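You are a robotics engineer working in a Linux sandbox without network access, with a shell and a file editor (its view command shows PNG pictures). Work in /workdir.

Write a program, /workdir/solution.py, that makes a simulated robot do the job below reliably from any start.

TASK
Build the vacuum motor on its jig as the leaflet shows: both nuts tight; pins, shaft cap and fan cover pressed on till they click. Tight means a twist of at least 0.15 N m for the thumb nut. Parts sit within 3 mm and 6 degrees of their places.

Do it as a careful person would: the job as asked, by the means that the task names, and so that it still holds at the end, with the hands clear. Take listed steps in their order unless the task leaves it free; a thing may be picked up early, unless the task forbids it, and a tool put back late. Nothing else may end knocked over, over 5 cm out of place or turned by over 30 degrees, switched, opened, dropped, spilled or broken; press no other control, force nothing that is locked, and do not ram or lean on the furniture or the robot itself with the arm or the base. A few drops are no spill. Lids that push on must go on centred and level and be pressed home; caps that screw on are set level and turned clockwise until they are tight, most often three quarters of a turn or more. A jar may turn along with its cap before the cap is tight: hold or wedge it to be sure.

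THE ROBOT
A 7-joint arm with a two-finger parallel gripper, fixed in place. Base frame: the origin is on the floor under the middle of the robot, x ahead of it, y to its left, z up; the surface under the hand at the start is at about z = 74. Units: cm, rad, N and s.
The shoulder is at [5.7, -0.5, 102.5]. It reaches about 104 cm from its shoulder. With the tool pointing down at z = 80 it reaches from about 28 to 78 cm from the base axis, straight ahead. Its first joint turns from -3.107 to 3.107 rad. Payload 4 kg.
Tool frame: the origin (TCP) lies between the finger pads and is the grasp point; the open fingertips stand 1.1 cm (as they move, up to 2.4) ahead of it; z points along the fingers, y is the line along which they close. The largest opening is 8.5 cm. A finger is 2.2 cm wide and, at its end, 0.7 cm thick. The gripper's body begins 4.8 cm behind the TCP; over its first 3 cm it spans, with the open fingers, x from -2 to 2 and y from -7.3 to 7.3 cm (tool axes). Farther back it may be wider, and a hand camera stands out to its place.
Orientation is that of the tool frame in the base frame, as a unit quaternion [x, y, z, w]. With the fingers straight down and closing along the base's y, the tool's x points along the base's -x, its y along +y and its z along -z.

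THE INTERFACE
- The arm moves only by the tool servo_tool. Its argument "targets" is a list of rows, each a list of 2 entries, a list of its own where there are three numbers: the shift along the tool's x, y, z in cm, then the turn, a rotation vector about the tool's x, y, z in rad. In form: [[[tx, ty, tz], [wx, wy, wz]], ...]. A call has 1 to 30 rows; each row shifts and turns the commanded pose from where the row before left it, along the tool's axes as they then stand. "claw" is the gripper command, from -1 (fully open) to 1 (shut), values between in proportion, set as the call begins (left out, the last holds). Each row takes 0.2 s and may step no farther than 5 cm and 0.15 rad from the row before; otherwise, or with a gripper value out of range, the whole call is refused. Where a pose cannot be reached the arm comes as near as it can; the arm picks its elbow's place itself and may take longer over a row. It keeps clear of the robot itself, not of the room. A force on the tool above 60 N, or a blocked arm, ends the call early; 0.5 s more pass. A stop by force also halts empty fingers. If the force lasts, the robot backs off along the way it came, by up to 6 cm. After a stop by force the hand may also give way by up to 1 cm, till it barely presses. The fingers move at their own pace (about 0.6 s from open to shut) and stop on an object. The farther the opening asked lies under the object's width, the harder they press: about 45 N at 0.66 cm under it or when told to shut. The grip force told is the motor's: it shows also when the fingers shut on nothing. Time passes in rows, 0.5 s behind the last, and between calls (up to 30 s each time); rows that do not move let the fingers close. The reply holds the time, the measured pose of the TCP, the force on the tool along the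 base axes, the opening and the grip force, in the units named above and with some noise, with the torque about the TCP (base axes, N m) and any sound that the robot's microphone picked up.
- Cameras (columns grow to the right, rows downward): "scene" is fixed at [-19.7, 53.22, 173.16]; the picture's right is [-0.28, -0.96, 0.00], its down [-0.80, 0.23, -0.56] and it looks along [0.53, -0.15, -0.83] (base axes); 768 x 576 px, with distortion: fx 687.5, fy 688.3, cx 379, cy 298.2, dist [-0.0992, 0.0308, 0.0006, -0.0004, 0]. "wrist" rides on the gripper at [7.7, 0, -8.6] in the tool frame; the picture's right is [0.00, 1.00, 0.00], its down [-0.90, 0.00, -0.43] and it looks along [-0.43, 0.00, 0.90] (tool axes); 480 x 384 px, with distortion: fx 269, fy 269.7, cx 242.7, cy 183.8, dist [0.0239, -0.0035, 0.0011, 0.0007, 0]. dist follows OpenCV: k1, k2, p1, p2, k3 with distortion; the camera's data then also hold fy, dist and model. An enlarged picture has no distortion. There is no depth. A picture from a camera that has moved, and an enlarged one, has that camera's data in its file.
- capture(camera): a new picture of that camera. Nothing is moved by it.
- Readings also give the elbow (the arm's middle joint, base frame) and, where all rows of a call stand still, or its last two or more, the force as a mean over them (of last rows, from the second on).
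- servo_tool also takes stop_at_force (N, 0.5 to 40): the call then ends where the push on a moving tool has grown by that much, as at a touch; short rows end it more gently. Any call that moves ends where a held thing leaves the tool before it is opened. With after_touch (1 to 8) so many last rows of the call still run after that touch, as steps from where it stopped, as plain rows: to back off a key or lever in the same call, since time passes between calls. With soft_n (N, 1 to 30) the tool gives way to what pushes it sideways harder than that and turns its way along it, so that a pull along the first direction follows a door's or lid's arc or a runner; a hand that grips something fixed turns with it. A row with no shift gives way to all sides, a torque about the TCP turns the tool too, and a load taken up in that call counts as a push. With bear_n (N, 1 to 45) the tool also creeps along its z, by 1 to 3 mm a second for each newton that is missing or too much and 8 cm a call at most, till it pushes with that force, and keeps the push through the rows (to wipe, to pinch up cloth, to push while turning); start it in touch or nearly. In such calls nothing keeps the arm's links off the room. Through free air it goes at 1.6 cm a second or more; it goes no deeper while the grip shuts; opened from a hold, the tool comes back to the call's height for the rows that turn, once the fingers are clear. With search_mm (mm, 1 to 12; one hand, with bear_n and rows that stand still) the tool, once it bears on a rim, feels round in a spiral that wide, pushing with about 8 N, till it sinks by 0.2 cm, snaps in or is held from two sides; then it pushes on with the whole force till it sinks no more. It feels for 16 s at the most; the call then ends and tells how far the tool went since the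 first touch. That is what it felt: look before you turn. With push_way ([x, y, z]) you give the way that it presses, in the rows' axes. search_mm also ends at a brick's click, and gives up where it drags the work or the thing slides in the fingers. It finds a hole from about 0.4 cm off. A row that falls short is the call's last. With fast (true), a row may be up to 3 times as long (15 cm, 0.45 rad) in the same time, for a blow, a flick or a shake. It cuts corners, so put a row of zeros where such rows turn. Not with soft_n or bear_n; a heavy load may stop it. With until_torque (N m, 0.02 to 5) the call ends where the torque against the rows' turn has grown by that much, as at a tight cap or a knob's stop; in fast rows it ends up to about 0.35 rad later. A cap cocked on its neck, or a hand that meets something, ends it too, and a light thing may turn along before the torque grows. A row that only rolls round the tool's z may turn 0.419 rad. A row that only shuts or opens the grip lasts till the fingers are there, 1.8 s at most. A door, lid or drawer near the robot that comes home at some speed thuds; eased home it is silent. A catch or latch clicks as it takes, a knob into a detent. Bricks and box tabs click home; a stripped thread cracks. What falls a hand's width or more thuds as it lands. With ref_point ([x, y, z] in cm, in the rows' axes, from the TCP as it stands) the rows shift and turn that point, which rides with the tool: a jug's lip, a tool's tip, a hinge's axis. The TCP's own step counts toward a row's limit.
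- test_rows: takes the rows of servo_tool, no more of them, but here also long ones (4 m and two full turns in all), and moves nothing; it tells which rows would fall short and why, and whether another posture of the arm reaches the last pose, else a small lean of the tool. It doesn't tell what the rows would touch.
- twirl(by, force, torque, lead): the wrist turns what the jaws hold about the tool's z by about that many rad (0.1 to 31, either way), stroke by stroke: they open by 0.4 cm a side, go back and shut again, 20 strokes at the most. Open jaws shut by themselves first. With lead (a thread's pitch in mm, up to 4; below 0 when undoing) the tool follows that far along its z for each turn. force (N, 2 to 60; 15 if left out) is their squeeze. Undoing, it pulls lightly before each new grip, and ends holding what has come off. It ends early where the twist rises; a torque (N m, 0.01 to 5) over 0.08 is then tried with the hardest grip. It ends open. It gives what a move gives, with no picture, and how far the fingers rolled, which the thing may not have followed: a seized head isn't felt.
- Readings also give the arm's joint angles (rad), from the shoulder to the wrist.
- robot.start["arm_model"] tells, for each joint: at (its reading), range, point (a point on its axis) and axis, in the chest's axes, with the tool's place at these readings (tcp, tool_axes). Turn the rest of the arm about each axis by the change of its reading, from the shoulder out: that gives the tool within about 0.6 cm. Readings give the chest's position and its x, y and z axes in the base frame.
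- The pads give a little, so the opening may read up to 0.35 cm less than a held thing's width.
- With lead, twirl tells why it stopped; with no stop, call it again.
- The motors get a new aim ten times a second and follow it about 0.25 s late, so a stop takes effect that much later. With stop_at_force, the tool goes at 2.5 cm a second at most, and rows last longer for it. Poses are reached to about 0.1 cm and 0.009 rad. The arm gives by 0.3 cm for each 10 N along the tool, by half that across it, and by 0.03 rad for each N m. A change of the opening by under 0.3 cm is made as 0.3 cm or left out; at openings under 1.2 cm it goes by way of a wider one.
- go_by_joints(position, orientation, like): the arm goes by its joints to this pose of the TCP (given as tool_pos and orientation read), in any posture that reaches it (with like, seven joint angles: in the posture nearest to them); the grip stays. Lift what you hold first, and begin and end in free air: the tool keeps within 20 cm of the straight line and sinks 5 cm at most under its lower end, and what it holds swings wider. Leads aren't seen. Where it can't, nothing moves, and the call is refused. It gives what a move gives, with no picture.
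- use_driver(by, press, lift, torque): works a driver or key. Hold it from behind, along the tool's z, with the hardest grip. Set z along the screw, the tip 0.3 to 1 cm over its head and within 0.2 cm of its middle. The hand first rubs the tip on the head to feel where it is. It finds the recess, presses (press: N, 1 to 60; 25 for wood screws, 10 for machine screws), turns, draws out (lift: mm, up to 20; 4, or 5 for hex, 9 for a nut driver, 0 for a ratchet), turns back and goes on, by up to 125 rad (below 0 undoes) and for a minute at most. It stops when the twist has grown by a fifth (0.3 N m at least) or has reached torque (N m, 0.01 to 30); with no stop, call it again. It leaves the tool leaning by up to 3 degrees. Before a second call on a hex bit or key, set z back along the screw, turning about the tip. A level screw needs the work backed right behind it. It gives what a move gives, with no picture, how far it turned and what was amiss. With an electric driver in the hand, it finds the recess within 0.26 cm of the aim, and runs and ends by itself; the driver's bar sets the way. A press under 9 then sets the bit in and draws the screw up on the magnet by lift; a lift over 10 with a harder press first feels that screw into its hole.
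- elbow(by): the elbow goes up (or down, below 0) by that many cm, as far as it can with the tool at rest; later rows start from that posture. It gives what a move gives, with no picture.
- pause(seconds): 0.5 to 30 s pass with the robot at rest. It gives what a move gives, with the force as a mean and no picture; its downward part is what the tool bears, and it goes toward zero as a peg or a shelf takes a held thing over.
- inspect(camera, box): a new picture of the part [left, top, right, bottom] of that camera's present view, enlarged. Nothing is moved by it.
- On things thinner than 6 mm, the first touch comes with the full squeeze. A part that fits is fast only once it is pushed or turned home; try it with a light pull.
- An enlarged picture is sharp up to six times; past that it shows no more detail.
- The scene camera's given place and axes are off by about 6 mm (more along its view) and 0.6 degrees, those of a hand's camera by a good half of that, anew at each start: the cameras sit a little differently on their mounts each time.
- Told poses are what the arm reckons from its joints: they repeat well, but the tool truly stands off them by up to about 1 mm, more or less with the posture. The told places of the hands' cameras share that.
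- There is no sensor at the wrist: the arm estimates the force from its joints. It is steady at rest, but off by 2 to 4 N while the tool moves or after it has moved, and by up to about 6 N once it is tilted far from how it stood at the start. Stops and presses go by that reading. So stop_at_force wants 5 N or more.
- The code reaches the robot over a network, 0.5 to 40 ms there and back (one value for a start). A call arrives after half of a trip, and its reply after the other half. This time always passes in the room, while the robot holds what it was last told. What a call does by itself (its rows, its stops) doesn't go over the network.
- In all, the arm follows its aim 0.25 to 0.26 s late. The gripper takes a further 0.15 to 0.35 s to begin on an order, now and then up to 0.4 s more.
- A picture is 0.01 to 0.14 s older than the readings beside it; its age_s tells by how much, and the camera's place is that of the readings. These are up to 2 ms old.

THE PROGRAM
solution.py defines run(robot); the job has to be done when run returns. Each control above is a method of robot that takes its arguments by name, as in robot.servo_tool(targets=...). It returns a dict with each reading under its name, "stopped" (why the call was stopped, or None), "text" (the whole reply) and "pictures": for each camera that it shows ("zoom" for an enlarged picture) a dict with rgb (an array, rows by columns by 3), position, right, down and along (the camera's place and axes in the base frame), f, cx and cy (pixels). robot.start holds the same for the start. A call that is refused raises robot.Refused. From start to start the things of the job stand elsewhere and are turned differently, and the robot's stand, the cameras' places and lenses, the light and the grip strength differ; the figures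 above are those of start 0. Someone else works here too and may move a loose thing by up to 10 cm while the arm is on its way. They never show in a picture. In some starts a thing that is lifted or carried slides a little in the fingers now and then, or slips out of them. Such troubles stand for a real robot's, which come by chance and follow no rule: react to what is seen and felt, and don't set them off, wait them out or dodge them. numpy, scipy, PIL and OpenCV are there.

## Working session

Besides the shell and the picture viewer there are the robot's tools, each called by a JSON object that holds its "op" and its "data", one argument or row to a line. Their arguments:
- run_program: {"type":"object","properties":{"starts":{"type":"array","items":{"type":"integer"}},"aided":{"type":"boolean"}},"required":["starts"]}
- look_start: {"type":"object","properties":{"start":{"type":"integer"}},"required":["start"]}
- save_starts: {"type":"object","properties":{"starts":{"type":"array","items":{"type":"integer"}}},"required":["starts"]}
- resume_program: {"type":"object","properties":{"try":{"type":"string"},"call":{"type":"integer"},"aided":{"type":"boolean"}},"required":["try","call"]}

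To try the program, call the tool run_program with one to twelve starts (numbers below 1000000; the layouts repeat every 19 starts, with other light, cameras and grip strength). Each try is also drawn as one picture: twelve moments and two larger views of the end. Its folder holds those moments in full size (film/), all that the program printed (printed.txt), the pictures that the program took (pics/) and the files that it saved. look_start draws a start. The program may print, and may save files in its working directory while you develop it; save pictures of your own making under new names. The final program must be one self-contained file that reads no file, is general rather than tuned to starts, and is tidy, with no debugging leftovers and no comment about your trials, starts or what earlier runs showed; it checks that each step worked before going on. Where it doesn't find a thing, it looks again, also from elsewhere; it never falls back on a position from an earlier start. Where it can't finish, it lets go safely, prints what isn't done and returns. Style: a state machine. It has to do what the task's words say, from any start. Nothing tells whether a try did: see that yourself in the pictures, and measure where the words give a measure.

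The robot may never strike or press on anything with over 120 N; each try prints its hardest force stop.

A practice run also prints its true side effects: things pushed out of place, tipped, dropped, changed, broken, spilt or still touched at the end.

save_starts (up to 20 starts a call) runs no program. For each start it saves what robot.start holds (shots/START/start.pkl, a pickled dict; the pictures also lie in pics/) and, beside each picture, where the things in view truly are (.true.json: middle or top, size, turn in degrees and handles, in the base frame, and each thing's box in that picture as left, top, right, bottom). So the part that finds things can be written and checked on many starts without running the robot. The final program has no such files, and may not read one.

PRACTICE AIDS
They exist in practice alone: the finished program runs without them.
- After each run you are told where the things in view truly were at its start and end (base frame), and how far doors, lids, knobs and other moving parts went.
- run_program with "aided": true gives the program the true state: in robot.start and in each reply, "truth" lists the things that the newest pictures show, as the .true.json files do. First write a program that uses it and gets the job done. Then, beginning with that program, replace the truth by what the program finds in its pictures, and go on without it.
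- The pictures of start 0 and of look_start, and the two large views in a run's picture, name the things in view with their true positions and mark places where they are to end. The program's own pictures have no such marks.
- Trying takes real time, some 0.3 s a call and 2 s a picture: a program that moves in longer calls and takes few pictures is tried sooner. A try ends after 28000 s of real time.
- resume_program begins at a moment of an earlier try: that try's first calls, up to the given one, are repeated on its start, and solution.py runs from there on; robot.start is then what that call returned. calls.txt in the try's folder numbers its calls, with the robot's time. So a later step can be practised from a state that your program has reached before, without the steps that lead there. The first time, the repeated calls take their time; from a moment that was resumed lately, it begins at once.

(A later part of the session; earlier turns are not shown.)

```bash
cd /workdir; cat dev/ma_build.py
```

```text
from m9_plan import *


# ---------------------------------------------------------------- the skills

ON_TABLE = np.array([0.4, 0.4, 0.04, 0.0, 0.0, 0.16])
ON_JIG = np.array([0.07, 0.07, 0.04, 0.0, 0.0, 0.01])
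IN_PLACE = np.array([0.15, 0.15, 0.3, 0.04, 0.04, 0.03])
ACROSS_VIEW = np.array([0.15, 0.15, 0.0, 0.0, 0.0, 0.0])
ASKEW = np.array([1.0, 1.0, 0.8, 0.15, 0.15, 0.15])
JUST_TAKEN = np.array([0.1, 0.06, 0.015, 0.0, 0.004, 0.01])
IN_HAND = np.array([0.06, 0.03, 0.015, 0.0, 0.02, 0.01])
SLID = np.array([0.5, 0.05, 0.5, 0.03, 0.25, 0.12])
PRESS_FACES = {BEARING: (0.8, 1.3), PIN: (2.59, 0.0), CAP: (2.0, 0.0), COVER: (4.3, 4.9), SEAL: (0.95, 4.8)}
LOOKALIKES = {BRACKET: turns_of(0.0, np.pi / 6)[1:6], CAP: [shift(z=2.0) @ INVERTED],
              PIN: [shift(z=4.09) @ INVERTED]}
HARDEST_PRESS, LIGHT_PULL = 52.0, 7.0
NUT_LEAD, NUT_TORQUE, NUT_WAIST = 0.8, 0.25, 1.2


class Ruined(Trouble):
    """The work is no longer on its jig."""


def shows(thing, borne, least=SEEN):
    """Whether pictures that bear out that share of its edges show the part; the rotor's grey flanks have little
    contrast with the mat, so less will do for it."""
    return borne > least * (0.7 if thing.kind is ROTOR else 1.0)


class Worker:
    """Looks at, takes, puts in and fastens one part."""

    def __init__(self, arm, bench):
        self.arm, self.bench = arm, bench
        self.grip = self.tracing = self.pressed_across = None

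    def locate(self, thing):
        """Looks at a loose part from close by, and from another side too unless it plainly lies as it was thought to;
        tells whether it is there."""
        bench, pictures, tumbled = self.bench, [], thing in self.bench.tumbled
        outlooks = sorted(bench.outlooks(thing), key=lambda look: look[0] + 1.5 * angle_between(look[1], Z))
        aside = [look for look in outlooks if angle_between(look[1], outlooks[0][1]) > 0.5]
        for _, _, tool in outlooks[:1] + aside[:1]:
            bench.travel(tool)
            pictures.append(self.arm.picture_of(thing, 3.0 if tumbled or pictures else 1.5))
            if not tumbled and shows(thing, self.recognise(thing, pictures[-1:]), PLAIN):
                return True
        return self.make_out(thing, pictures, MADE_OUT if tumbled else PLAIN)

    def recognise(self, thing, pictures):
        """Fits a part that lies as it was thought to, or as something that looks much like that. Gives how well the
        pictures bear it out."""
        others = self.bench.things(but=thing)
        place, borne = coloured_fit(thing, pictures, ON_TABLE, others)
        for change in LOOKALIKES.get(thing.kind, ()):
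            other, better = coloured_fit(Thing(thing.kind, thing.pose @ change), pictures, ON_TABLE, others)
            place, borne = (other, better) if better > borne + 0.02 else (place, borne)
        if borne > SEEN:
            thing.pose = place
        return borne

    def make_out(self, thing, pictures, least):
        """Finds how a part lies that may have fallen or toppled; tells whether it is there. An unforeseen pose has
        to be borne out better than least."""
        bench, borne = self.bench, self.recognise(thing, pictures)
        place, better = hunt(thing.kind, pictures, thing.middle, 2.0, bench.things(but=thing), bench.floor)
        if better > max(borne + 0.05, least):
            loose = Thing(thing.kind, place)
            flat = Thing(thing.kind, at_rest(loose, bench.floor))
            near = np.abs(flat.skin - loose.skin).max() < 0.35
            thing.pose = flat.pose if near and self.recognise(flat, pictures) > SEEN else place
        elif borne <= SEEN:
            return False
        bench.tumbled.discard(thing)
        return True

    def take(self, thing, grasp):
        arm, bench, name = self.arm, self.bench, thing.kind.name
        arm.open_to(grasp.opening)
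        bench.travel(raised(thing.pose @ grasp.tool, 4.0))
        place, borne = fit(thing, [arm.picture_of(thing)], ON_TABLE * 0.4, bench.things())
        if not shows(thing, borne):
            raise Trouble(f"the {name} doesn't show under the fingers")
        thing.pose, goal = place, place @ grasp.tool
        if arm.move(shift(z=1.5) @ goal, within=0.5, stop_at_force=15) or arm.move(goal, 0.15, 0.5, stop_at_force=12):
            raise Trouble(f"the fingers met something on their way to the {name}")
        arm.open_to(0.0)
        aside = (inverse(arm.pose) @ thing.pose @ grasp.tool)[1, 3]
        thing.pose, self.grip = pose(-aside * arm.pose[:3, 1]) @ thing.pose, grasp.grip
        if not -0.38 < arm.opening - grasp.grip.width < 0.28 + 0.1 * grasp.grip.width or not self.trace(thing):
            arm.open_to(grasp.opening)
            raise Trouble(f"the fingers did not get the {name}")
        arm.held, arm.held_width = thing, grasp.grip.width

    def resists(self):
        """Pulls lightly on the held part; tells whether it is fast, so that lifting it would lift the work."""
        return self.arm.feel(Z * 1.0, LIGHT_PULL, 0.1)

    def lift(self):
        """Lifts the held part clear of what it lay on or stood in."""
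        thing, others = self.arm.held, self.bench.things(but=self.arm.held)
        clear = (z for z in (3, 5, 8, 11, 14)
                 if gap_between(Thing(thing.kind, shift(z=z) @ thing.pose), others, 1) > 0.3)
        self.arm.rise(next(clear, 3))

    def glance(self, thing):
        """A picture of the part in the fingers, the other things, the pads' pose, and that pose turned to the ray
        from the camera, along which the picture tells least."""
        picture, pads = self.arm.picture_of(thing, 1.2), self.arm.pose @ shift(z=tip_of(self.grip.width) - 0.6)
        ray = carry(inverse(pads), picture.eye[:3, 3])
        return picture, self.bench.things(but=thing), pads, pads @ spin(Y, np.arctan2(-ray[0], -ray[2]))

    def trace(self, thing):
        """Measures how the fingers have taken the part, and keeps how it looks there; tells whether it shows."""
        picture, others, _, along_ray = self.glance(thing)
        place, borne = fit(thing, [picture], ON_TABLE / 2, others)
        if borne > max(fit(thing, [picture], JUST_TAKEN, others, along_ray)[1] + 0.15, 0.5):
            thing.pose = place
        thing.pose, borne = fit(thing, [picture], JUST_TAKEN + self.grip.play, others, along_ray)
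        self.tracing = traced(thing, picture, others) if shows(thing, borne) else None
        return self.tracing is not None

    def look_in_hand(self, thing):
        """Measures how the part sits in the fingers, going by how it looked when it was taken. Gives how well the
        picture bears that out, and whether the part has slid."""
        (picture, others, pads, along_ray), before = self.glance(thing), thing.pose
        near = fit(Thing(self.tracing, before), [picture], IN_HAND + self.grip.play, others, along_ray)
        far = fit(Thing(self.tracing, before), [picture], SLID + self.grip.play, others, pads)
        thing.pose, borne = far if far[1] > max(near[1] + 0.12, 0.45) else near
        change = step_of(inverse(pads) @ thing.pose @ inverse(before) @ pads)
        return borne, np.linalg.norm(change[:3]) > 0.3 or np.linalg.norm(change[3:]) > 0.1

    def sight(self, things, pictures):
        """The small motion that brings things which stand together in line with the pictures."""
        others = [other for other in self.bench.things() if other not in things]
        motion, borne = fit(Thing(Assembly(things), np.eye(4)), pictures, ON_JIG, others)
        return motion if borne > SEEN else np.eye(4)

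    def line_up(self, picture, things, motion):
        """Shifts the picture's camera till it has the things, moved by motion, just where they show: what is then
        measured in it holds against those, free of the camera's own error. Gives how well they show."""
        work, others = Thing(Assembly(things), motion), [other for other in self.bench.things() if other not in things]
        place, borne = fit(work, [picture], ACROSS_VIEW, others, pose(work.middle, picture.eye[:3, :3]))
        if borne > SEEN:
            picture.eye = motion @ inverse(place) @ picture.eye
        return borne

    def tool_for(self, target, goal, height):
        """The tool's pose that has the held part that far from its goal."""
        return goal @ pose(target.way * height) @ inverse(self.arm.held.pose) @ self.arm.pose

    def hover(self, target, goal):
        """The tool's pose that has the held part so far short of its goal that nothing hides it from the camera."""
        arm, others = self.arm, self.bench.things(but=self.arm.held)
        points = carry(inverse(arm.pose) @ arm.held.pose, self.tracing.edges[:, :3])
        near, *farther = (self.tool_for(target, goal, target.entry + more) for more in (2, 4, 6, 8, 11))
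        tools = [near] + [tool for tool in farther if np.isfinite(awkwardness(tool))
                          and clearance(tool, arm.opening, others, self.bench.floor) > 0.3]
        shown = [in_sight(carry(tool, points), (tool @ arm.mount)[:3, 3], others).mean() for tool in tools]
        return tools[np.argmax(np.minimum(shown, 0.9))]

    def insert(self, target, goal):
        """Takes the held part in, feeling round for the way if it sticks; tells whether it may be let go."""
        arm, way = self.arm, goal[:3, :3] @ target.way
        depth = target.entry - target.release
        end = target.release - 0.22 * (depth < 0.3) if target.release else -0.4
        finished_later = target.step and target.step.finish in ("press", "screw")
        enough = target.caught if finished_later else target.release + min(0.3, depth / 4)

        def height():
            return offsets(arm.held.pose, goal, target.way)[0]

        for above, pace in ((1.1, 0.6), (0.4, 0.4)):
            if height() > target.entry + above:
                arm.move(self.tool_for(target, goal, target.entry + above), pace=pace, stop_at_force=15)
        arm.run(straight_path(arm.aim, self.tool_for(target, goal, end), 0.3), stop_at_force=10)
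        if not target.entry:
            return height() < 0.45
        for search in ({},) if depth < 0.5 else ({}, {"search_mm": 3}, {"search_mm": 5}):
            for _ in range(3):
                before = height()
                if before > enough:
                    arm.bear(-way, 12, 0.4 if search else 1.0, **search)
                if height() > before - 0.15:
                    break
                if height() > enough:
                    arm.feel(way * (end - height()), 10, 0.3)
        return height() < max(enough, target.caught) and offsets(arm.held.pose, goal, target.way)[1] < 0.8

    def let_go(self, grasp):
        """Opens the fingers a little, and farther for as long as they still press, and draws them back."""
        arm = self.arm
        arm.open_to(max(grasp.let_go, arm.opening + 0.4))
        for _ in range(4):
            if arm.reply["grip_force"] > 5:
                arm.open_to(arm.opening + 0.6)
        arm.move(raised(arm.aim, 4.0), within=1.0, pace=1.5)

    def shed(self, grasp):
        """After a slip: where the fingers still have the part by some end, sets it down."""
        arm = self.arm
        arm.open_to(0.0)
        if arm.opening > 0.25:
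            arm.feel(-Z * (arm.pose[2, 3] - self.bench.floor - 2.5), 8)
            arm.open_to(grasp.opening)

    def stand_over(self, goal):
        """Brings the hand straight over the goal, turned as suits the arm best."""
        point = goal[:3, 3] + Z * 9.0
        tools = (pose(point, hand_axes(heading(point - SHOULDER) + yaw)) for yaw in np.linspace(-1.5, 1.5, 7))
        self.bench.travel(min(tools, key=awkwardness))

    def screw(self, goal, again):
        """Takes the nut that stands on its rod afresh from straight above and runs it down; tells whether it is
        tight, so that a second try turns it no farther. The fingertips follow it down, or they would slide off."""
        arm, width = self.arm, GRIPS[NUT][0].width
        arm.open_to(width + 0.9)
        point = goal[:3, 3] + Z * (NUT_WAIST + tip_of(width))

        def set_tips(above):
            tool = pose(point + Z * above, between(arm.aim[:3, 2], -Z) @ arm.aim[:3, :3])
            arm.move(tool, 0.12 + max(above, 0.0), 0.4, stop_at_force=12)
            return apart(arm.pose, tool) < 0.5 and not arm.fell_short

        set_tips(1.0)
        for count in range(7):
            if not set_tips(-0.07 * min(count + 2 * again, 3)):
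                break
            reply = arm.note(arm.robot.twirl(by=31.0, lead=NUT_LEAD, torque=NUT_TORQUE))
            if abs(arm.opening - width - 1.0) > 0.8:
                break
            if "torque" in (reply["stopped"] or "") and reply["fingers rolled"] < 0.5:
                return True
        return False

    def pressing_pose(self, thing, goal, again):
        """The tool's pose with the fingertips on the seated part: clear of other things, with one finger on the side
        that stands high, and if it is pressed again, across the way they stood before."""
        bench, (face, opening) = self.bench, PRESS_FACES[thing.kind]
        point, others = carry(goal, Z * face), bench.things(but=thing)

        def merit(tool):
            room = min(clearance(shift(z=z) @ tool, opening, others, bench.floor, 0.5) for z in (0.3, 2, 5))
            same = abs(tool[:3, 1] @ self.pressed_across) if again else 0.0
            return room - 0.3 * awkwardness(tool) + 3 * abs(tool[:3, 1] @ thing.pose[:3, 2]) - 0.15 * same

        tool = max((pose(point + Z * tip_of(opening), hand_axes(heading(point - SHOULDER) + yaw))
                    for yaw in np.linspace(-2.4, 2.4, 49)), key=merit)
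        self.pressed_across = tool[:3, 1]
        return tool, opening

    def press(self, thing, goal, clicks, again):
        """Presses the part down with the fingertips, harder and harder, till it clicks or sits and sinks no more.
        Tells whether it did, and how high over its goal the fingertips felt it last."""
        arm, heard, (tool, opening) = self.arm, self.arm.clicks, self.pressing_pose(thing, goal, again)
        over = max(thing.pose[2, 3] - goal[2, 3], 0) + 0.7
        arm.open_to(opening)
        self.bench.travel(shift(z=over + 4) @ tool)
        arm.move(shift(z=over + 0.7) @ tool, stop_at_force=10)
        arm.move(shift(z=over) @ tool, pace=0.4, stop_at_force=10)
        arm.feel(-Z * (over + 0.4), 8, 0.3)
        heights, pushed = [np.inf, np.inf], np.zeros(3)
        for _ in range(18 + int(over / 0.3)):
            off, force = arm.pose[:3, 3] - tool[:3, 3], np.array(arm.reply["wrist_force"])
            heights.append(off[2])
            seated = not clicks and heights[-1] < 0.22 and heights[-3] - heights[-1] < 0.06
            if seated or arm.clicks > heard or force[2] > HARDEST_PRESS:
                break
            way = (0.015 * force - 0.5 * off) * [1, 1, 0] - 0.3 * Z
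            if arm.creep(way)["stopped"]:
                pushed = np.zeros(3)
                break
            pushed = pushed + way
        arm.creep(0.6 * Z - pushed, 0.5)
        if thing.kind is not BEARING:
            arm.open_to(opening + 0.6)
        arm.rise(3.0 + over)
        return seated or arm.clicks > heard, heights[-1]

    def look_round(self, thing, earlier):
        """Pictures of the thing from two sides, other sides than those of the earlier pictures."""
        outlooks, pictures = self.bench.outlooks(thing), []
        sides = [unit(picture.eye[:3, 3] - thing.middle) for picture in earlier]
        fresh = [look for look in outlooks if all(angle_between(look[1], side) > 0.3 for side in sides)] or outlooks
        pairs = [(a[0] + b[0] - 1.5 * min(angle_between(a[1], b[1]), 0.75), a[2], b[2])
                 for a, b in product(fresh, fresh)]
        for tool in sorted(min(pairs, key=lambda pair: pair[0])[1:], key=lambda tool: apart(tool, self.arm.pose)):
            self.bench.travel(tool)
            pictures.append(self.arm.picture_of(thing, max(4.5 - thing.kind.radius, 1.0)))
        return pictures

    def measure(self, thing, goal, target, pictures):
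        """The pose of a part that is somewhere on its way into the goal, and how well the pictures bear it out."""
        others = self.bench.things(but=thing)
        guesses = [Thing(thing.kind, goal @ pose(target.way * height))
                   for height in np.linspace(0, target.entry, 2 + int(target.entry))]
        fits = [coloured_fit(guess, pictures, IN_PLACE, others) for guess in guesses]
        if max(borne for _, borne in fits) < 0.5:
            fits += [coloured_fit(Thing(thing.kind, fit(guess, pictures, ASKEW, others)[0]), pictures, IN_PLACE, others)
                     for guess in guesses]
        return max(fits, key=lambda pair: pair[1] * (offsets(pair[0], goal, target.way)[0] > -0.5))

    def examine(self, thing, goal, target, base):
        """Looks at a part that was put on base from two sides, and from two more unless it is plainly in line with
        its goal. Gives the motion that brings base in line with the pictures, and the part's pose in them; None for
        that where it doesn't show near its goal."""
        pictures = []
        for _ in range(2):
            pictures += self.look_round(thing, pictures)
            motion = self.sight(base, pictures)
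            shown = [self.line_up(picture, base, motion) for picture in pictures if target.step]
            place, borne = self.measure(thing, motion @ goal, target, pictures)
            height, aside, tilt = offsets(place, motion @ goal, target.way)
            low_enough = height < 0.25 or (target.step and target.step.finish)
            if borne > MADE_OUT and low_enough and aside < 0.3 and tilt < 0.09:
                break
        if borne <= SEEN and max(shown, default=1.0) < FAINT:
            raise Ruined(f"neither the {thing.kind.name} shows nor what it was put on")
        return motion, place if borne > SEEN else None
```

```bash
cd /workdir; cat dev/mb_job.py
```

```text
from ma_build import *


# ---------------------------------------------------------------- the leaflet's steps

class Step:
    """One part to build in. place is its pose on the end frame; entry, caught, release and way are those of its Target.

    finish: what makes it fast: "press", "click" (pressed till it clicks) or "screw".
    """

    def __init__(self, name, kind, place, entry, caught, release=0.0, way=Z, finish=None):
        self.name, self.kind, self.place, self.way, self.finish = name, kind, place, way, finish
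        self.entry, self.caught, self.release = entry, caught, release


HALF_TURN = spin(Z, np.pi)
STEPS = [
    Step("end frame", FRAME, shift(), 1.2, 0.7),
    Step("lower bearing", BEARING, shift(z=0.9), 0.7, 1.0, 0.68, finish="press"),
    Step("stator", STATOR, shift(z=4.35), 6.6, 5.5),
    Step("rotor", ROTOR, shift(z=0.5), 8.5, 1.6),
    Step("first brush holder", HOLDER, shift(*PIN_HOLE, 2.36), 4.2, 1.5, way=X),
    Step("second brush holder", HOLDER, HALF_TURN @ shift(*PIN_HOLE, 2.36), 4.2, 1.5, way=X),
    Step("first lock pin", PIN, shift(*PIN_HOLE, 2.66), 1.5, 1.0, 0.55, finish="click"),
    Step("second lock pin", PIN, shift(*-PIN_HOLE, 2.66), 1.5, 1.0, 0.55, finish="click"),
    Step("fan bracket", BRACKET, shift(z=8.2), 4.6, 1.5),
    Step("upper bearing", BEARING, shift(z=10.5), 3.9, 3.5, 0.72, finish="press"),
    Step("first thumb nut", NUT, shift(*ROD, 10.29), 1.4, 0.9, 0.2, finish="screw"),
    Step("second thumb nut", NUT, shift(*-ROD, 10.29), 1.4, 0.9, 0.2, finish="screw"),
    Step("spacer", SPACER, shift(z=11.3), 3.1, 2.65),
    Step("impeller", IMPELLER, shift(z=12.3), 2.1, 1.5),
    Step("collar", COLLAR, shift(z=12.5), 1.9, 1.6, 1.55),
    Step("shaft cap", CAP, shift(z=13.42), 1.0, 0.65, 0.45, finish="click"),
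    Step("fan cover", COVER, shift(z=9.93), 4.6, 0.85, 0.35, finish="click"),
    Step("inlet seal", SEAL, shift(z=14.38), 1.1, 1.1, 0.75, finish="press"),
]
MOST_SETBACKS, MOST_MOVES, MOST_TRIES, MOST_SEARCHES = 10, 26, 4, 30


class BadHold(Trouble):
    """The part can't be put in as it sits in the fingers."""


class Job:
    """The state machine. Each state is a method that does its part and returns the next state; where something
    goes wrong, it raises Trouble, which leads to the state recover."""

    def __init__(self, robot):
        self.robot, self.arm = robot, Arm(robot)
        self.bench = Bench(self.arm)
        self.worker = Worker(self.arm, self.bench)
        self.todo = list(STEPS)
        self.in_the_way = []
        self.part = self.move = self.lost = self.trouble = None
        self.setbacks = self.moves = self.searches = self.tries = self.set_downs = self.clicks = 0
        self.surveyed, self.fast, self.felt = False, False, np.inf

    def run(self, state):
        while state:
            try:
                state = state()
            except (Trouble, self.robot.Refused, ArithmeticError, LookupError, ValueError, cv2.error) as trouble:
                print(f"{self.todo[0].name}: {trouble}")
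                self.trouble, self.setbacks = trouble, self.setbacks + 1
                state = self.recover if self.setbacks < MOST_SETBACKS + 3 else None
        print("Not done: " + ", ".join(step.name for step in self.todo) if self.todo else "The motor is built.")

    # ------------------------------------------------------------ what the states go by

    @property
    def base(self):
        """The things on which the present move puts its part."""
        if self.move.target.step:
            return self.bench.built or [self.bench.jig]
        return [self.bench.stand]

    def place_of(self, step):
        frame = self.bench.built[0].pose if self.bench.built else self.bench.jig.pose @ shift(z=PLATE_TOP)
        return frame @ step.place

    def target_for(self, part):
        """Where the part goes next: into the work, or first to where it stands the right way up."""
        kind, up = part.kind, part.pose[2, 2]
        if up > 0.8:
            step = next(step for step in self.todo if step.kind is kind)
            goals = [(self.place_of(step) @ own_turn, 0.0) for own_turn in turns_of(kind.period)]
            return Target(goals, GRIPS[kind][:1], step.way, step.entry, step.release, step.caught, step)
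        if up > -0.5 and kind in (ROTOR, PIN):
            return self.socket(kind)
        return self.righting(part)

    def righting(self, part):
        """The target of turning the part upright, or as far toward that as one move can."""
        bench, up = self.bench, part.pose[2, 2]
        tipping = np.cross(Z, part.pose[:3, 2] if up > -0.95 else SHOULDER - part.middle)
        own_turn = spin(Z, np.pi / 2 - heading(tipping @ part.pose[:3, :3]))
        rest = (UPRIGHT if up > -0.2 else LEANING if up > -0.75 else LYING) @ own_turn
        for gap in (0.0,) if part.kind is CAP and up > -0.2 else (0.0, 0.5, 1.0):
            target = on_the_mat(bench, part, rest, gap)
            move = Planner(bench, part, []).best(target)
            if move and move.cost < 3.6:
                break
        return target

    def socket(self, kind):
        """The target of standing the rotor or a pin in the stand, so that it can be taken from above."""
        if kind is ROTOR:
            seats, entry, release = [(*SOCKET, 0.42)], 2.8, 0.0
        else:
            seats, entry, release = [(*at, 1.65) for at in PIN_RESTS], 1.5, 0.8
        seats = [self.bench.stand.pose @ shift(*seat) for seat in seats]
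        others = [other for other in self.bench.loose if other is not self.part]
        goals = [(seat @ own_turn, 0.0) for seat in seats for own_turn in turns_of(0.0)
                 if gap_between(Thing(kind, seat), others, 0.2) >= 0.2]
        return Target(goals, GRIPS[kind][1:2], Z, entry, release, 1.0)

    def hinders(self, part):
        """Whether the part lies where the work will be, or would be hard to take once the work has grown."""
        bench, fixtures = self.bench, [thing for thing in self.bench.things() if thing not in self.bench.loose]
        work = [Thing(step.kind, self.place_of(step)) for step in STEPS]
        before = work[:max(k for k, step in enumerate(STEPS) if step.kind is part.kind)]
        if not before:
            return False
        if gap_between(part, work, 1.5) < 1.5:
            return True
        return Planner(bench, part, fixtures + before).hardship() >= Planner(bench, part, fixtures).hardship() + 0.6

    def next_move(self, planner, target):
        """The part's move to the target, or to a free place if it is in the way or goes on more easily from there."""
        move = None if self.part in self.in_the_way else planner.best(target)
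        if move is None or move.cost > (1.8 if target.step else 3.0 if target.entry else 4.0):
            halt, onward = planner.halt(target)
            if self.part in self.in_the_way or onward + 1.2 < (move.cost if move else np.inf):
                return halt
        return move

    def blocker(self, target):
        """The loose part that most likely keeps the present one from getting to the target."""
        bench, part = self.bench, self.part
        spots = np.array([part.middle] + [goal[:3, 3] for goal, _ in target.goals[:1]])
        near = sorted((other for other in bench.loose if other not in self.in_the_way + [part]),
                      key=lambda other: other.distance(spots).min())[:4]
        stuck = Planner(bench, part, bench.things(but=part)).stuck()
        for gone in [[other] for other in near] + [near[:2], near] if near else ():
            planner = Planner(bench, part, [thing for thing in bench.things(but=part) if thing not in gone])
            if not planner.stuck() and (stuck or planner.best(target) or np.isfinite(planner.halt(target, spots=1)[1])):
                return gone[0]
        if part in self.in_the_way:
            self.in_the_way.remove(part)
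        elif self.setbacks > 1:
            bench.ghosts.append(part)
            self.lose(part)
        raise Trouble(f"there is no way to move the {part.kind.name}")

    def on_its_seat(self, part):
        """Whether the part stands where the present step presses or turns it on."""
        step = self.todo[0]
        upright = part.kind is step.kind and part.pose[2, 2] > 0.8
        return step.finish and upright and apart(part.pose, self.place_of(step)) < step.entry

    def lose(self, part):
        """Gives up the part's place. It is looked for round there, unless that was a mere guess after a loss."""
        if self.lost is None or part not in self.bench.tumbled:
            self.lost = part
        self.bench.lose(part)
        return self.search

    # ------------------------------------------------------------ the states

    def survey(self):
        """Finds the fixtures and the parts, and measures the camera against the jig."""
        bench, pictures = self.bench, []
        for offset in (0.0, 0.23):
            overview = self.arm.overview()
            if bench.leaflet is None:
                bench.find_leaflet(overview)
            bench.map_table(pictures + [overview])
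            pictures += bench.sweep(offset)
            if not bench.find_fixtures(pictures):
                continue
            if self.arm.mounts is not None:
                bench.calibrate(pictures)
            bench.find_missing(pictures)
            if bench.leaflet and not bench.missing:
                break
        if not bench.find_fixtures(pictures):
            raise Trouble("the jig and its stand don't show")
        bench.map_table(pictures)
        self.in_the_way, self.surveyed = [part for part in bench.loose if self.hinders(part)], True
        return self.choose

    def choose(self):
        """Settles which part is handled next."""
        bench, self.move = self.bench, None
        if not self.todo:
            return self.withdraw
        self.in_the_way = [part for part in self.in_the_way if part in bench.loose]
        place = self.place_of(self.todo[0])
        parts = self.in_the_way[-1:] or [part for part in bench.loose if part.kind is self.todo[0].kind]
        if not parts:
            return self.search
        self.part = self.part if self.part in parts else min(parts, key=lambda part: apart(part.pose, place))
        return self.locate

    def locate(self):
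        self.bench.merits.pop(self.part, None)
        if not self.worker.locate(self.part):
            self.bench.ghosts.append(self.part)
            return self.lose(self.part)
        self.lost = None
        return self.plan

    def search(self):
        """Looks for a part that has gone: round where it was last, from several sides, then all over the bench."""
        bench, known, self.searches = self.bench, list(self.bench.loose), self.searches + 1
        if self.searches > MOST_SEARCHES:
            return self.give_up
        kind = self.lost.kind if self.lost else self.todo[0].kind
        count = bench.missing.count(kind)
        for _ in bench.comb(kind, self.lost and self.lost.middle, 0.16 * (self.setbacks % 3)):
            if bench.missing.count(kind) < count:
                found = [part for part in bench.loose if part not in known]
                self.in_the_way += [part for part in found if not bench.built and self.hinders(part)]
                return self.choose
        bench.ghosts.clear()
        self.lost = self.lost if kind is self.todo[0].kind else None
        raise Trouble(f"the {kind.name} doesn't show anywhere")

    def plan(self):
        """Plans the part's next move: straight on, by way of a handier place, or after a neighbour has made room."""
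        part, self.moves = self.part, self.moves + 1
        if self.moves > MOST_MOVES + 3 * len(self.bench.loose) * (not self.bench.built):
            return self.give_up
        target = self.target_for(part)
        move = self.next_move(Planner(self.bench, part, self.bench.things(but=part)), target)
        if move is None:
            self.in_the_way.append(self.blocker(target))
            return self.choose
        self.move, self.set_downs = move, 0
        return self.grasp

    def grasp(self):
        """Takes the part. One that stands on its seat is lifted only if it comes off easily, else fastened on."""
        part, move, step = self.part, self.move, self.todo[0]
        self.worker.take(part, move.grasp)
        if self.on_its_seat(part) and self.worker.resists():
            self.move = Move(part, move.grasp, self.target_for(part), self.place_of(step), 0.0)
            self.worker.let_go(move.grasp)
            self.fast = step.finish == "click"
            return self.fasten
        self.tries, self.fast, self.clicks = 0, False, self.arm.clicks
        height, aside, _ = offsets(part.pose, move.goal, move.target.way)
        if move.target.step and aside < 0.3 and -0.5 < height < move.target.entry - 0.3:
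            return self.insert
        self.worker.lift()
        return self.carry

    def carry(self):
        """Takes the part over its goal, and looks there at both."""
        arm, bench, worker = self.arm, self.bench, self.worker
        for _ in range(3):
            move = self.move
            bench.travel(worker.hover(move.target, move.goal))
            borne, slid = worker.look_in_hand(self.part)
            if borne < LIKELY:
                raise BadHold(f"the {self.part.kind.name} doesn't show as it was taken")
            if not slid:
                break
            held = Grasp(move.grasp.grip, inverse(self.part.pose) @ arm.pose, 0.0)
            other = Planner(bench, self.part, bench.things(but=self.part)).best(move.target, held)
            if other is None:
                raise BadHold(f"the {self.part.kind.name} has slid too far in the fingers")
            move.grasp, move.goal = held, other.goal
        near = worker.tool_for(move.target, move.goal, move.target.entry + 2.0)
        if apart(arm.pose, near) > 1.0:
            bench.travel(near)
        if move.target.entry:
            move.sighted = worker.sight(self.base, [arm.picture(Assembly(self.base).skin)])
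        return self.insert

    def insert(self):
        move = self.move
        if not self.worker.insert(move.target, move.sighted @ move.goal):
            raise Trouble(f"the {self.part.kind.name} doesn't go in" if move.target.entry else "the place isn't free")
        return self.release

    def release(self):
        step = self.move.target.step
        if step and step.finish == "screw":
            return self.tighten
        self.worker.let_go(self.move.grasp)
        if self.move.target.entry:
            return self.check
        self.part.pose, gap = shift(z=-self.move.target.gap) @ self.move.goal, self.move.target.gap
        if gap or min(abs(rest[2, 2] - self.part.pose[2, 2]) for rest in (UPRIGHT, self.part.kind.rests[0])) > 0.02:
            self.bench.tumbled.add(self.part)
        if self.part in self.in_the_way:
            self.in_the_way.remove(self.part)
        return self.choose

    def check(self):
        """Looks at how the part sits, and goes on, fastens it, or takes it up again. Once it is fast, the height at
        which the fingertips felt it counts as much as the pictures do."""
        part, move, step = self.part, self.move, self.move.target.step
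        motion, place = self.worker.examine(part, move.goal, move.target, self.base)
        if place is None:
            self.setbacks += 1
            return self.lose(part)
        part.pose = inverse(motion) @ place
        if not step:
            part.pose = shift(z=max(move.goal[2, 3] - place[2, 3], 0.0)) @ place
            return self.plan
        height, aside, tilt = offsets(part.pose @ pose(part.kind.middle), move.goal @ pose(part.kind.middle), step.way)
        self.follow(motion)
        if self.fast and (step.finish != "press" or self.tries > 2) and min(height, self.felt) < 0.2 and aside < 0.6:
            return self.accept
        unfinished = bool(step.finish) and self.tries < MOST_TRIES and (not self.fast or height > 0.2 or tilt > 0.09)
        if aside > 0.3 + 0.05 * height * unfinished or tilt > (0.16 if unfinished else 0.09):
            raise Trouble(f"the {part.kind.name} sits askew")
        if unfinished and (step.finish != "screw" or height < step.caught):
            return self.fasten
        if height > (0.28 if self.fast or not step.finish else 0.15) or (step.finish == "screw" and not self.fast):
            raise Trouble(f"the {part.kind.name} isn't home")
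        return self.accept

    def follow(self, motion):
        """Takes over how far the work has shifted and turned within its play on the jig."""
        if self.bench.built:
            motion = shift(*motion[:2, 3]) @ spin(Z, heading(motion[:3, 0]))
            for thing in self.bench.built + [self.part]:
                thing.pose = motion @ thing.pose
            self.move.goal = motion @ self.move.goal

    def fasten(self):
        if self.todo[0].finish != "screw":
            return self.press
        self.move.sighted = np.eye(4)
        self.worker.stand_over(self.move.goal)
        return self.tighten

    def tighten(self):
        self.tries, self.felt = self.tries + 1, np.inf
        self.fast = self.worker.screw(self.move.sighted @ self.move.goal, self.tries > 1)
        self.arm.rise(5.0)
        return self.check

    def press(self):
        clicks, self.tries = self.todo[0].finish == "click", self.tries + 1
        seated, self.felt = self.worker.press(self.part, self.move.goal, clicks, self.tries > 1)
        self.fast = seated or (clicks and (self.fast or self.arm.clicks > self.clicks))
        return self.check

    def accept(self):
        bench, part, step = self.bench, self.part, self.todo.pop(0)
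        off = inverse(self.move.goal) @ part.pose
        part.pose = self.move.goal @ (UPRIGHT if bench.built else shift(*off[:2, 3]) @ spin(Z, heading(off[:3, 0])))
        bench.loose.remove(part)
        bench.built.append(part)
        bench.shunned.clear()
        self.setbacks = self.moves = self.searches = 0
        print(f"{step.name}: done")
        return self.choose

    def recover(self):
        """Gets the hand clear after a setback, and settles where to go on from."""
        arm, move, part = self.arm, self.move, self.part
        if move and not isinstance(self.trouble, Dropped):
            self.bench.shunned.append(arm.pose)
        if arm.held:
            height, aside, _ = offsets(part.pose, move.goal, move.target.way)
            if aside < 1.5 and height < move.target.entry + 1.0:
                back = move.goal[:3, :3] @ move.target.way * (move.target.entry + 1.5 - height)
                arm.move(pose(back) @ arm.aim, within=1.0, pace=1.0)
            again = move.target.entry and self.setbacks % 3 and self.setbacks < MOST_SETBACKS
            return self.carry if again and not isinstance(self.trouble, BadHold) else self.put_down
        if isinstance(self.trouble, Dropped):
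            self.worker.shed(move.grasp)
        arm.rise(4.0)
        if self.setbacks >= MOST_SETBACKS or isinstance(self.trouble, Ruined):
            return self.give_up
        if not self.surveyed:
            return self.survey
        return self.retrace if isinstance(self.trouble, Dropped) else self.choose

    def retrace(self):
        """Looks for a part that has slipped out: at its goal or where it came from if it was over either."""
        part, move = self.part, self.move
        self.bench.ghosts.clear()
        if move.target.entry and offsets(part.pose, move.goal, move.target.way)[1] < 2.5:
            return self.check
        if np.linalg.norm((part.pose - move.origin)[:2, 3]) > 2.5:
            return self.lose(part)
        part.pose = move.origin
        self.bench.tumbled.add(part)
        return self.locate

    def put_down(self):
        """Sets the held part down where it can be taken afresh; where no such place can be reached, straight down."""
        bench, part = self.bench, self.part
        held = Grasp(self.move.grasp.grip, inverse(part.pose) @ self.arm.pose, 0.0)
        targets = ([self.socket(part.kind)] if part.kind in (ROTOR, PIN) else []) + [
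            on_the_mat(bench, part, rest @ own_turn) for rest in (UPRIGHT, LYING)
            if part.kind.rests_as(rest)
            for own_turn in (turns_of(0.0, np.pi / 6) if abs(rest[2, 2]) < 0.5 else [UPRIGHT])]
        others = bench.things(but=part)
        moves = [move for target in targets if (move := Planner(bench, part, others).best(target, held))]
        self.set_downs += 1
        if moves and self.set_downs < 3:
            move = self.move = min(moves, key=lambda move: move.cost)
            bench.travel(self.worker.tool_for(move.target, move.goal, move.target.entry + 3.0))
            self.worker.insert(move.target, move.goal)
            place = move.goal
        else:
            self.arm.feel(-Z * (self.arm.pose[2, 3] - bench.floor), 8)
            place = part.pose
        self.worker.let_go(held)
        part.pose = place
        bench.tumbled.add(part)
        return self.give_up if self.setbacks >= MOST_SETBACKS else self.choose

    def withdraw(self):
        """Takes the hand well clear of the finished motor."""
        try:
            self.bench.view(self.part.middle, 40)
        except (Trouble, self.robot.Refused) as trouble:
            print(f"the hand stays beside the motor: {trouble}")
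        return None

    def give_up(self):
        self.arm.rise(6.0)
        return None


def run(robot):
    job = Job(robot)
    job.run(job.survey)
```

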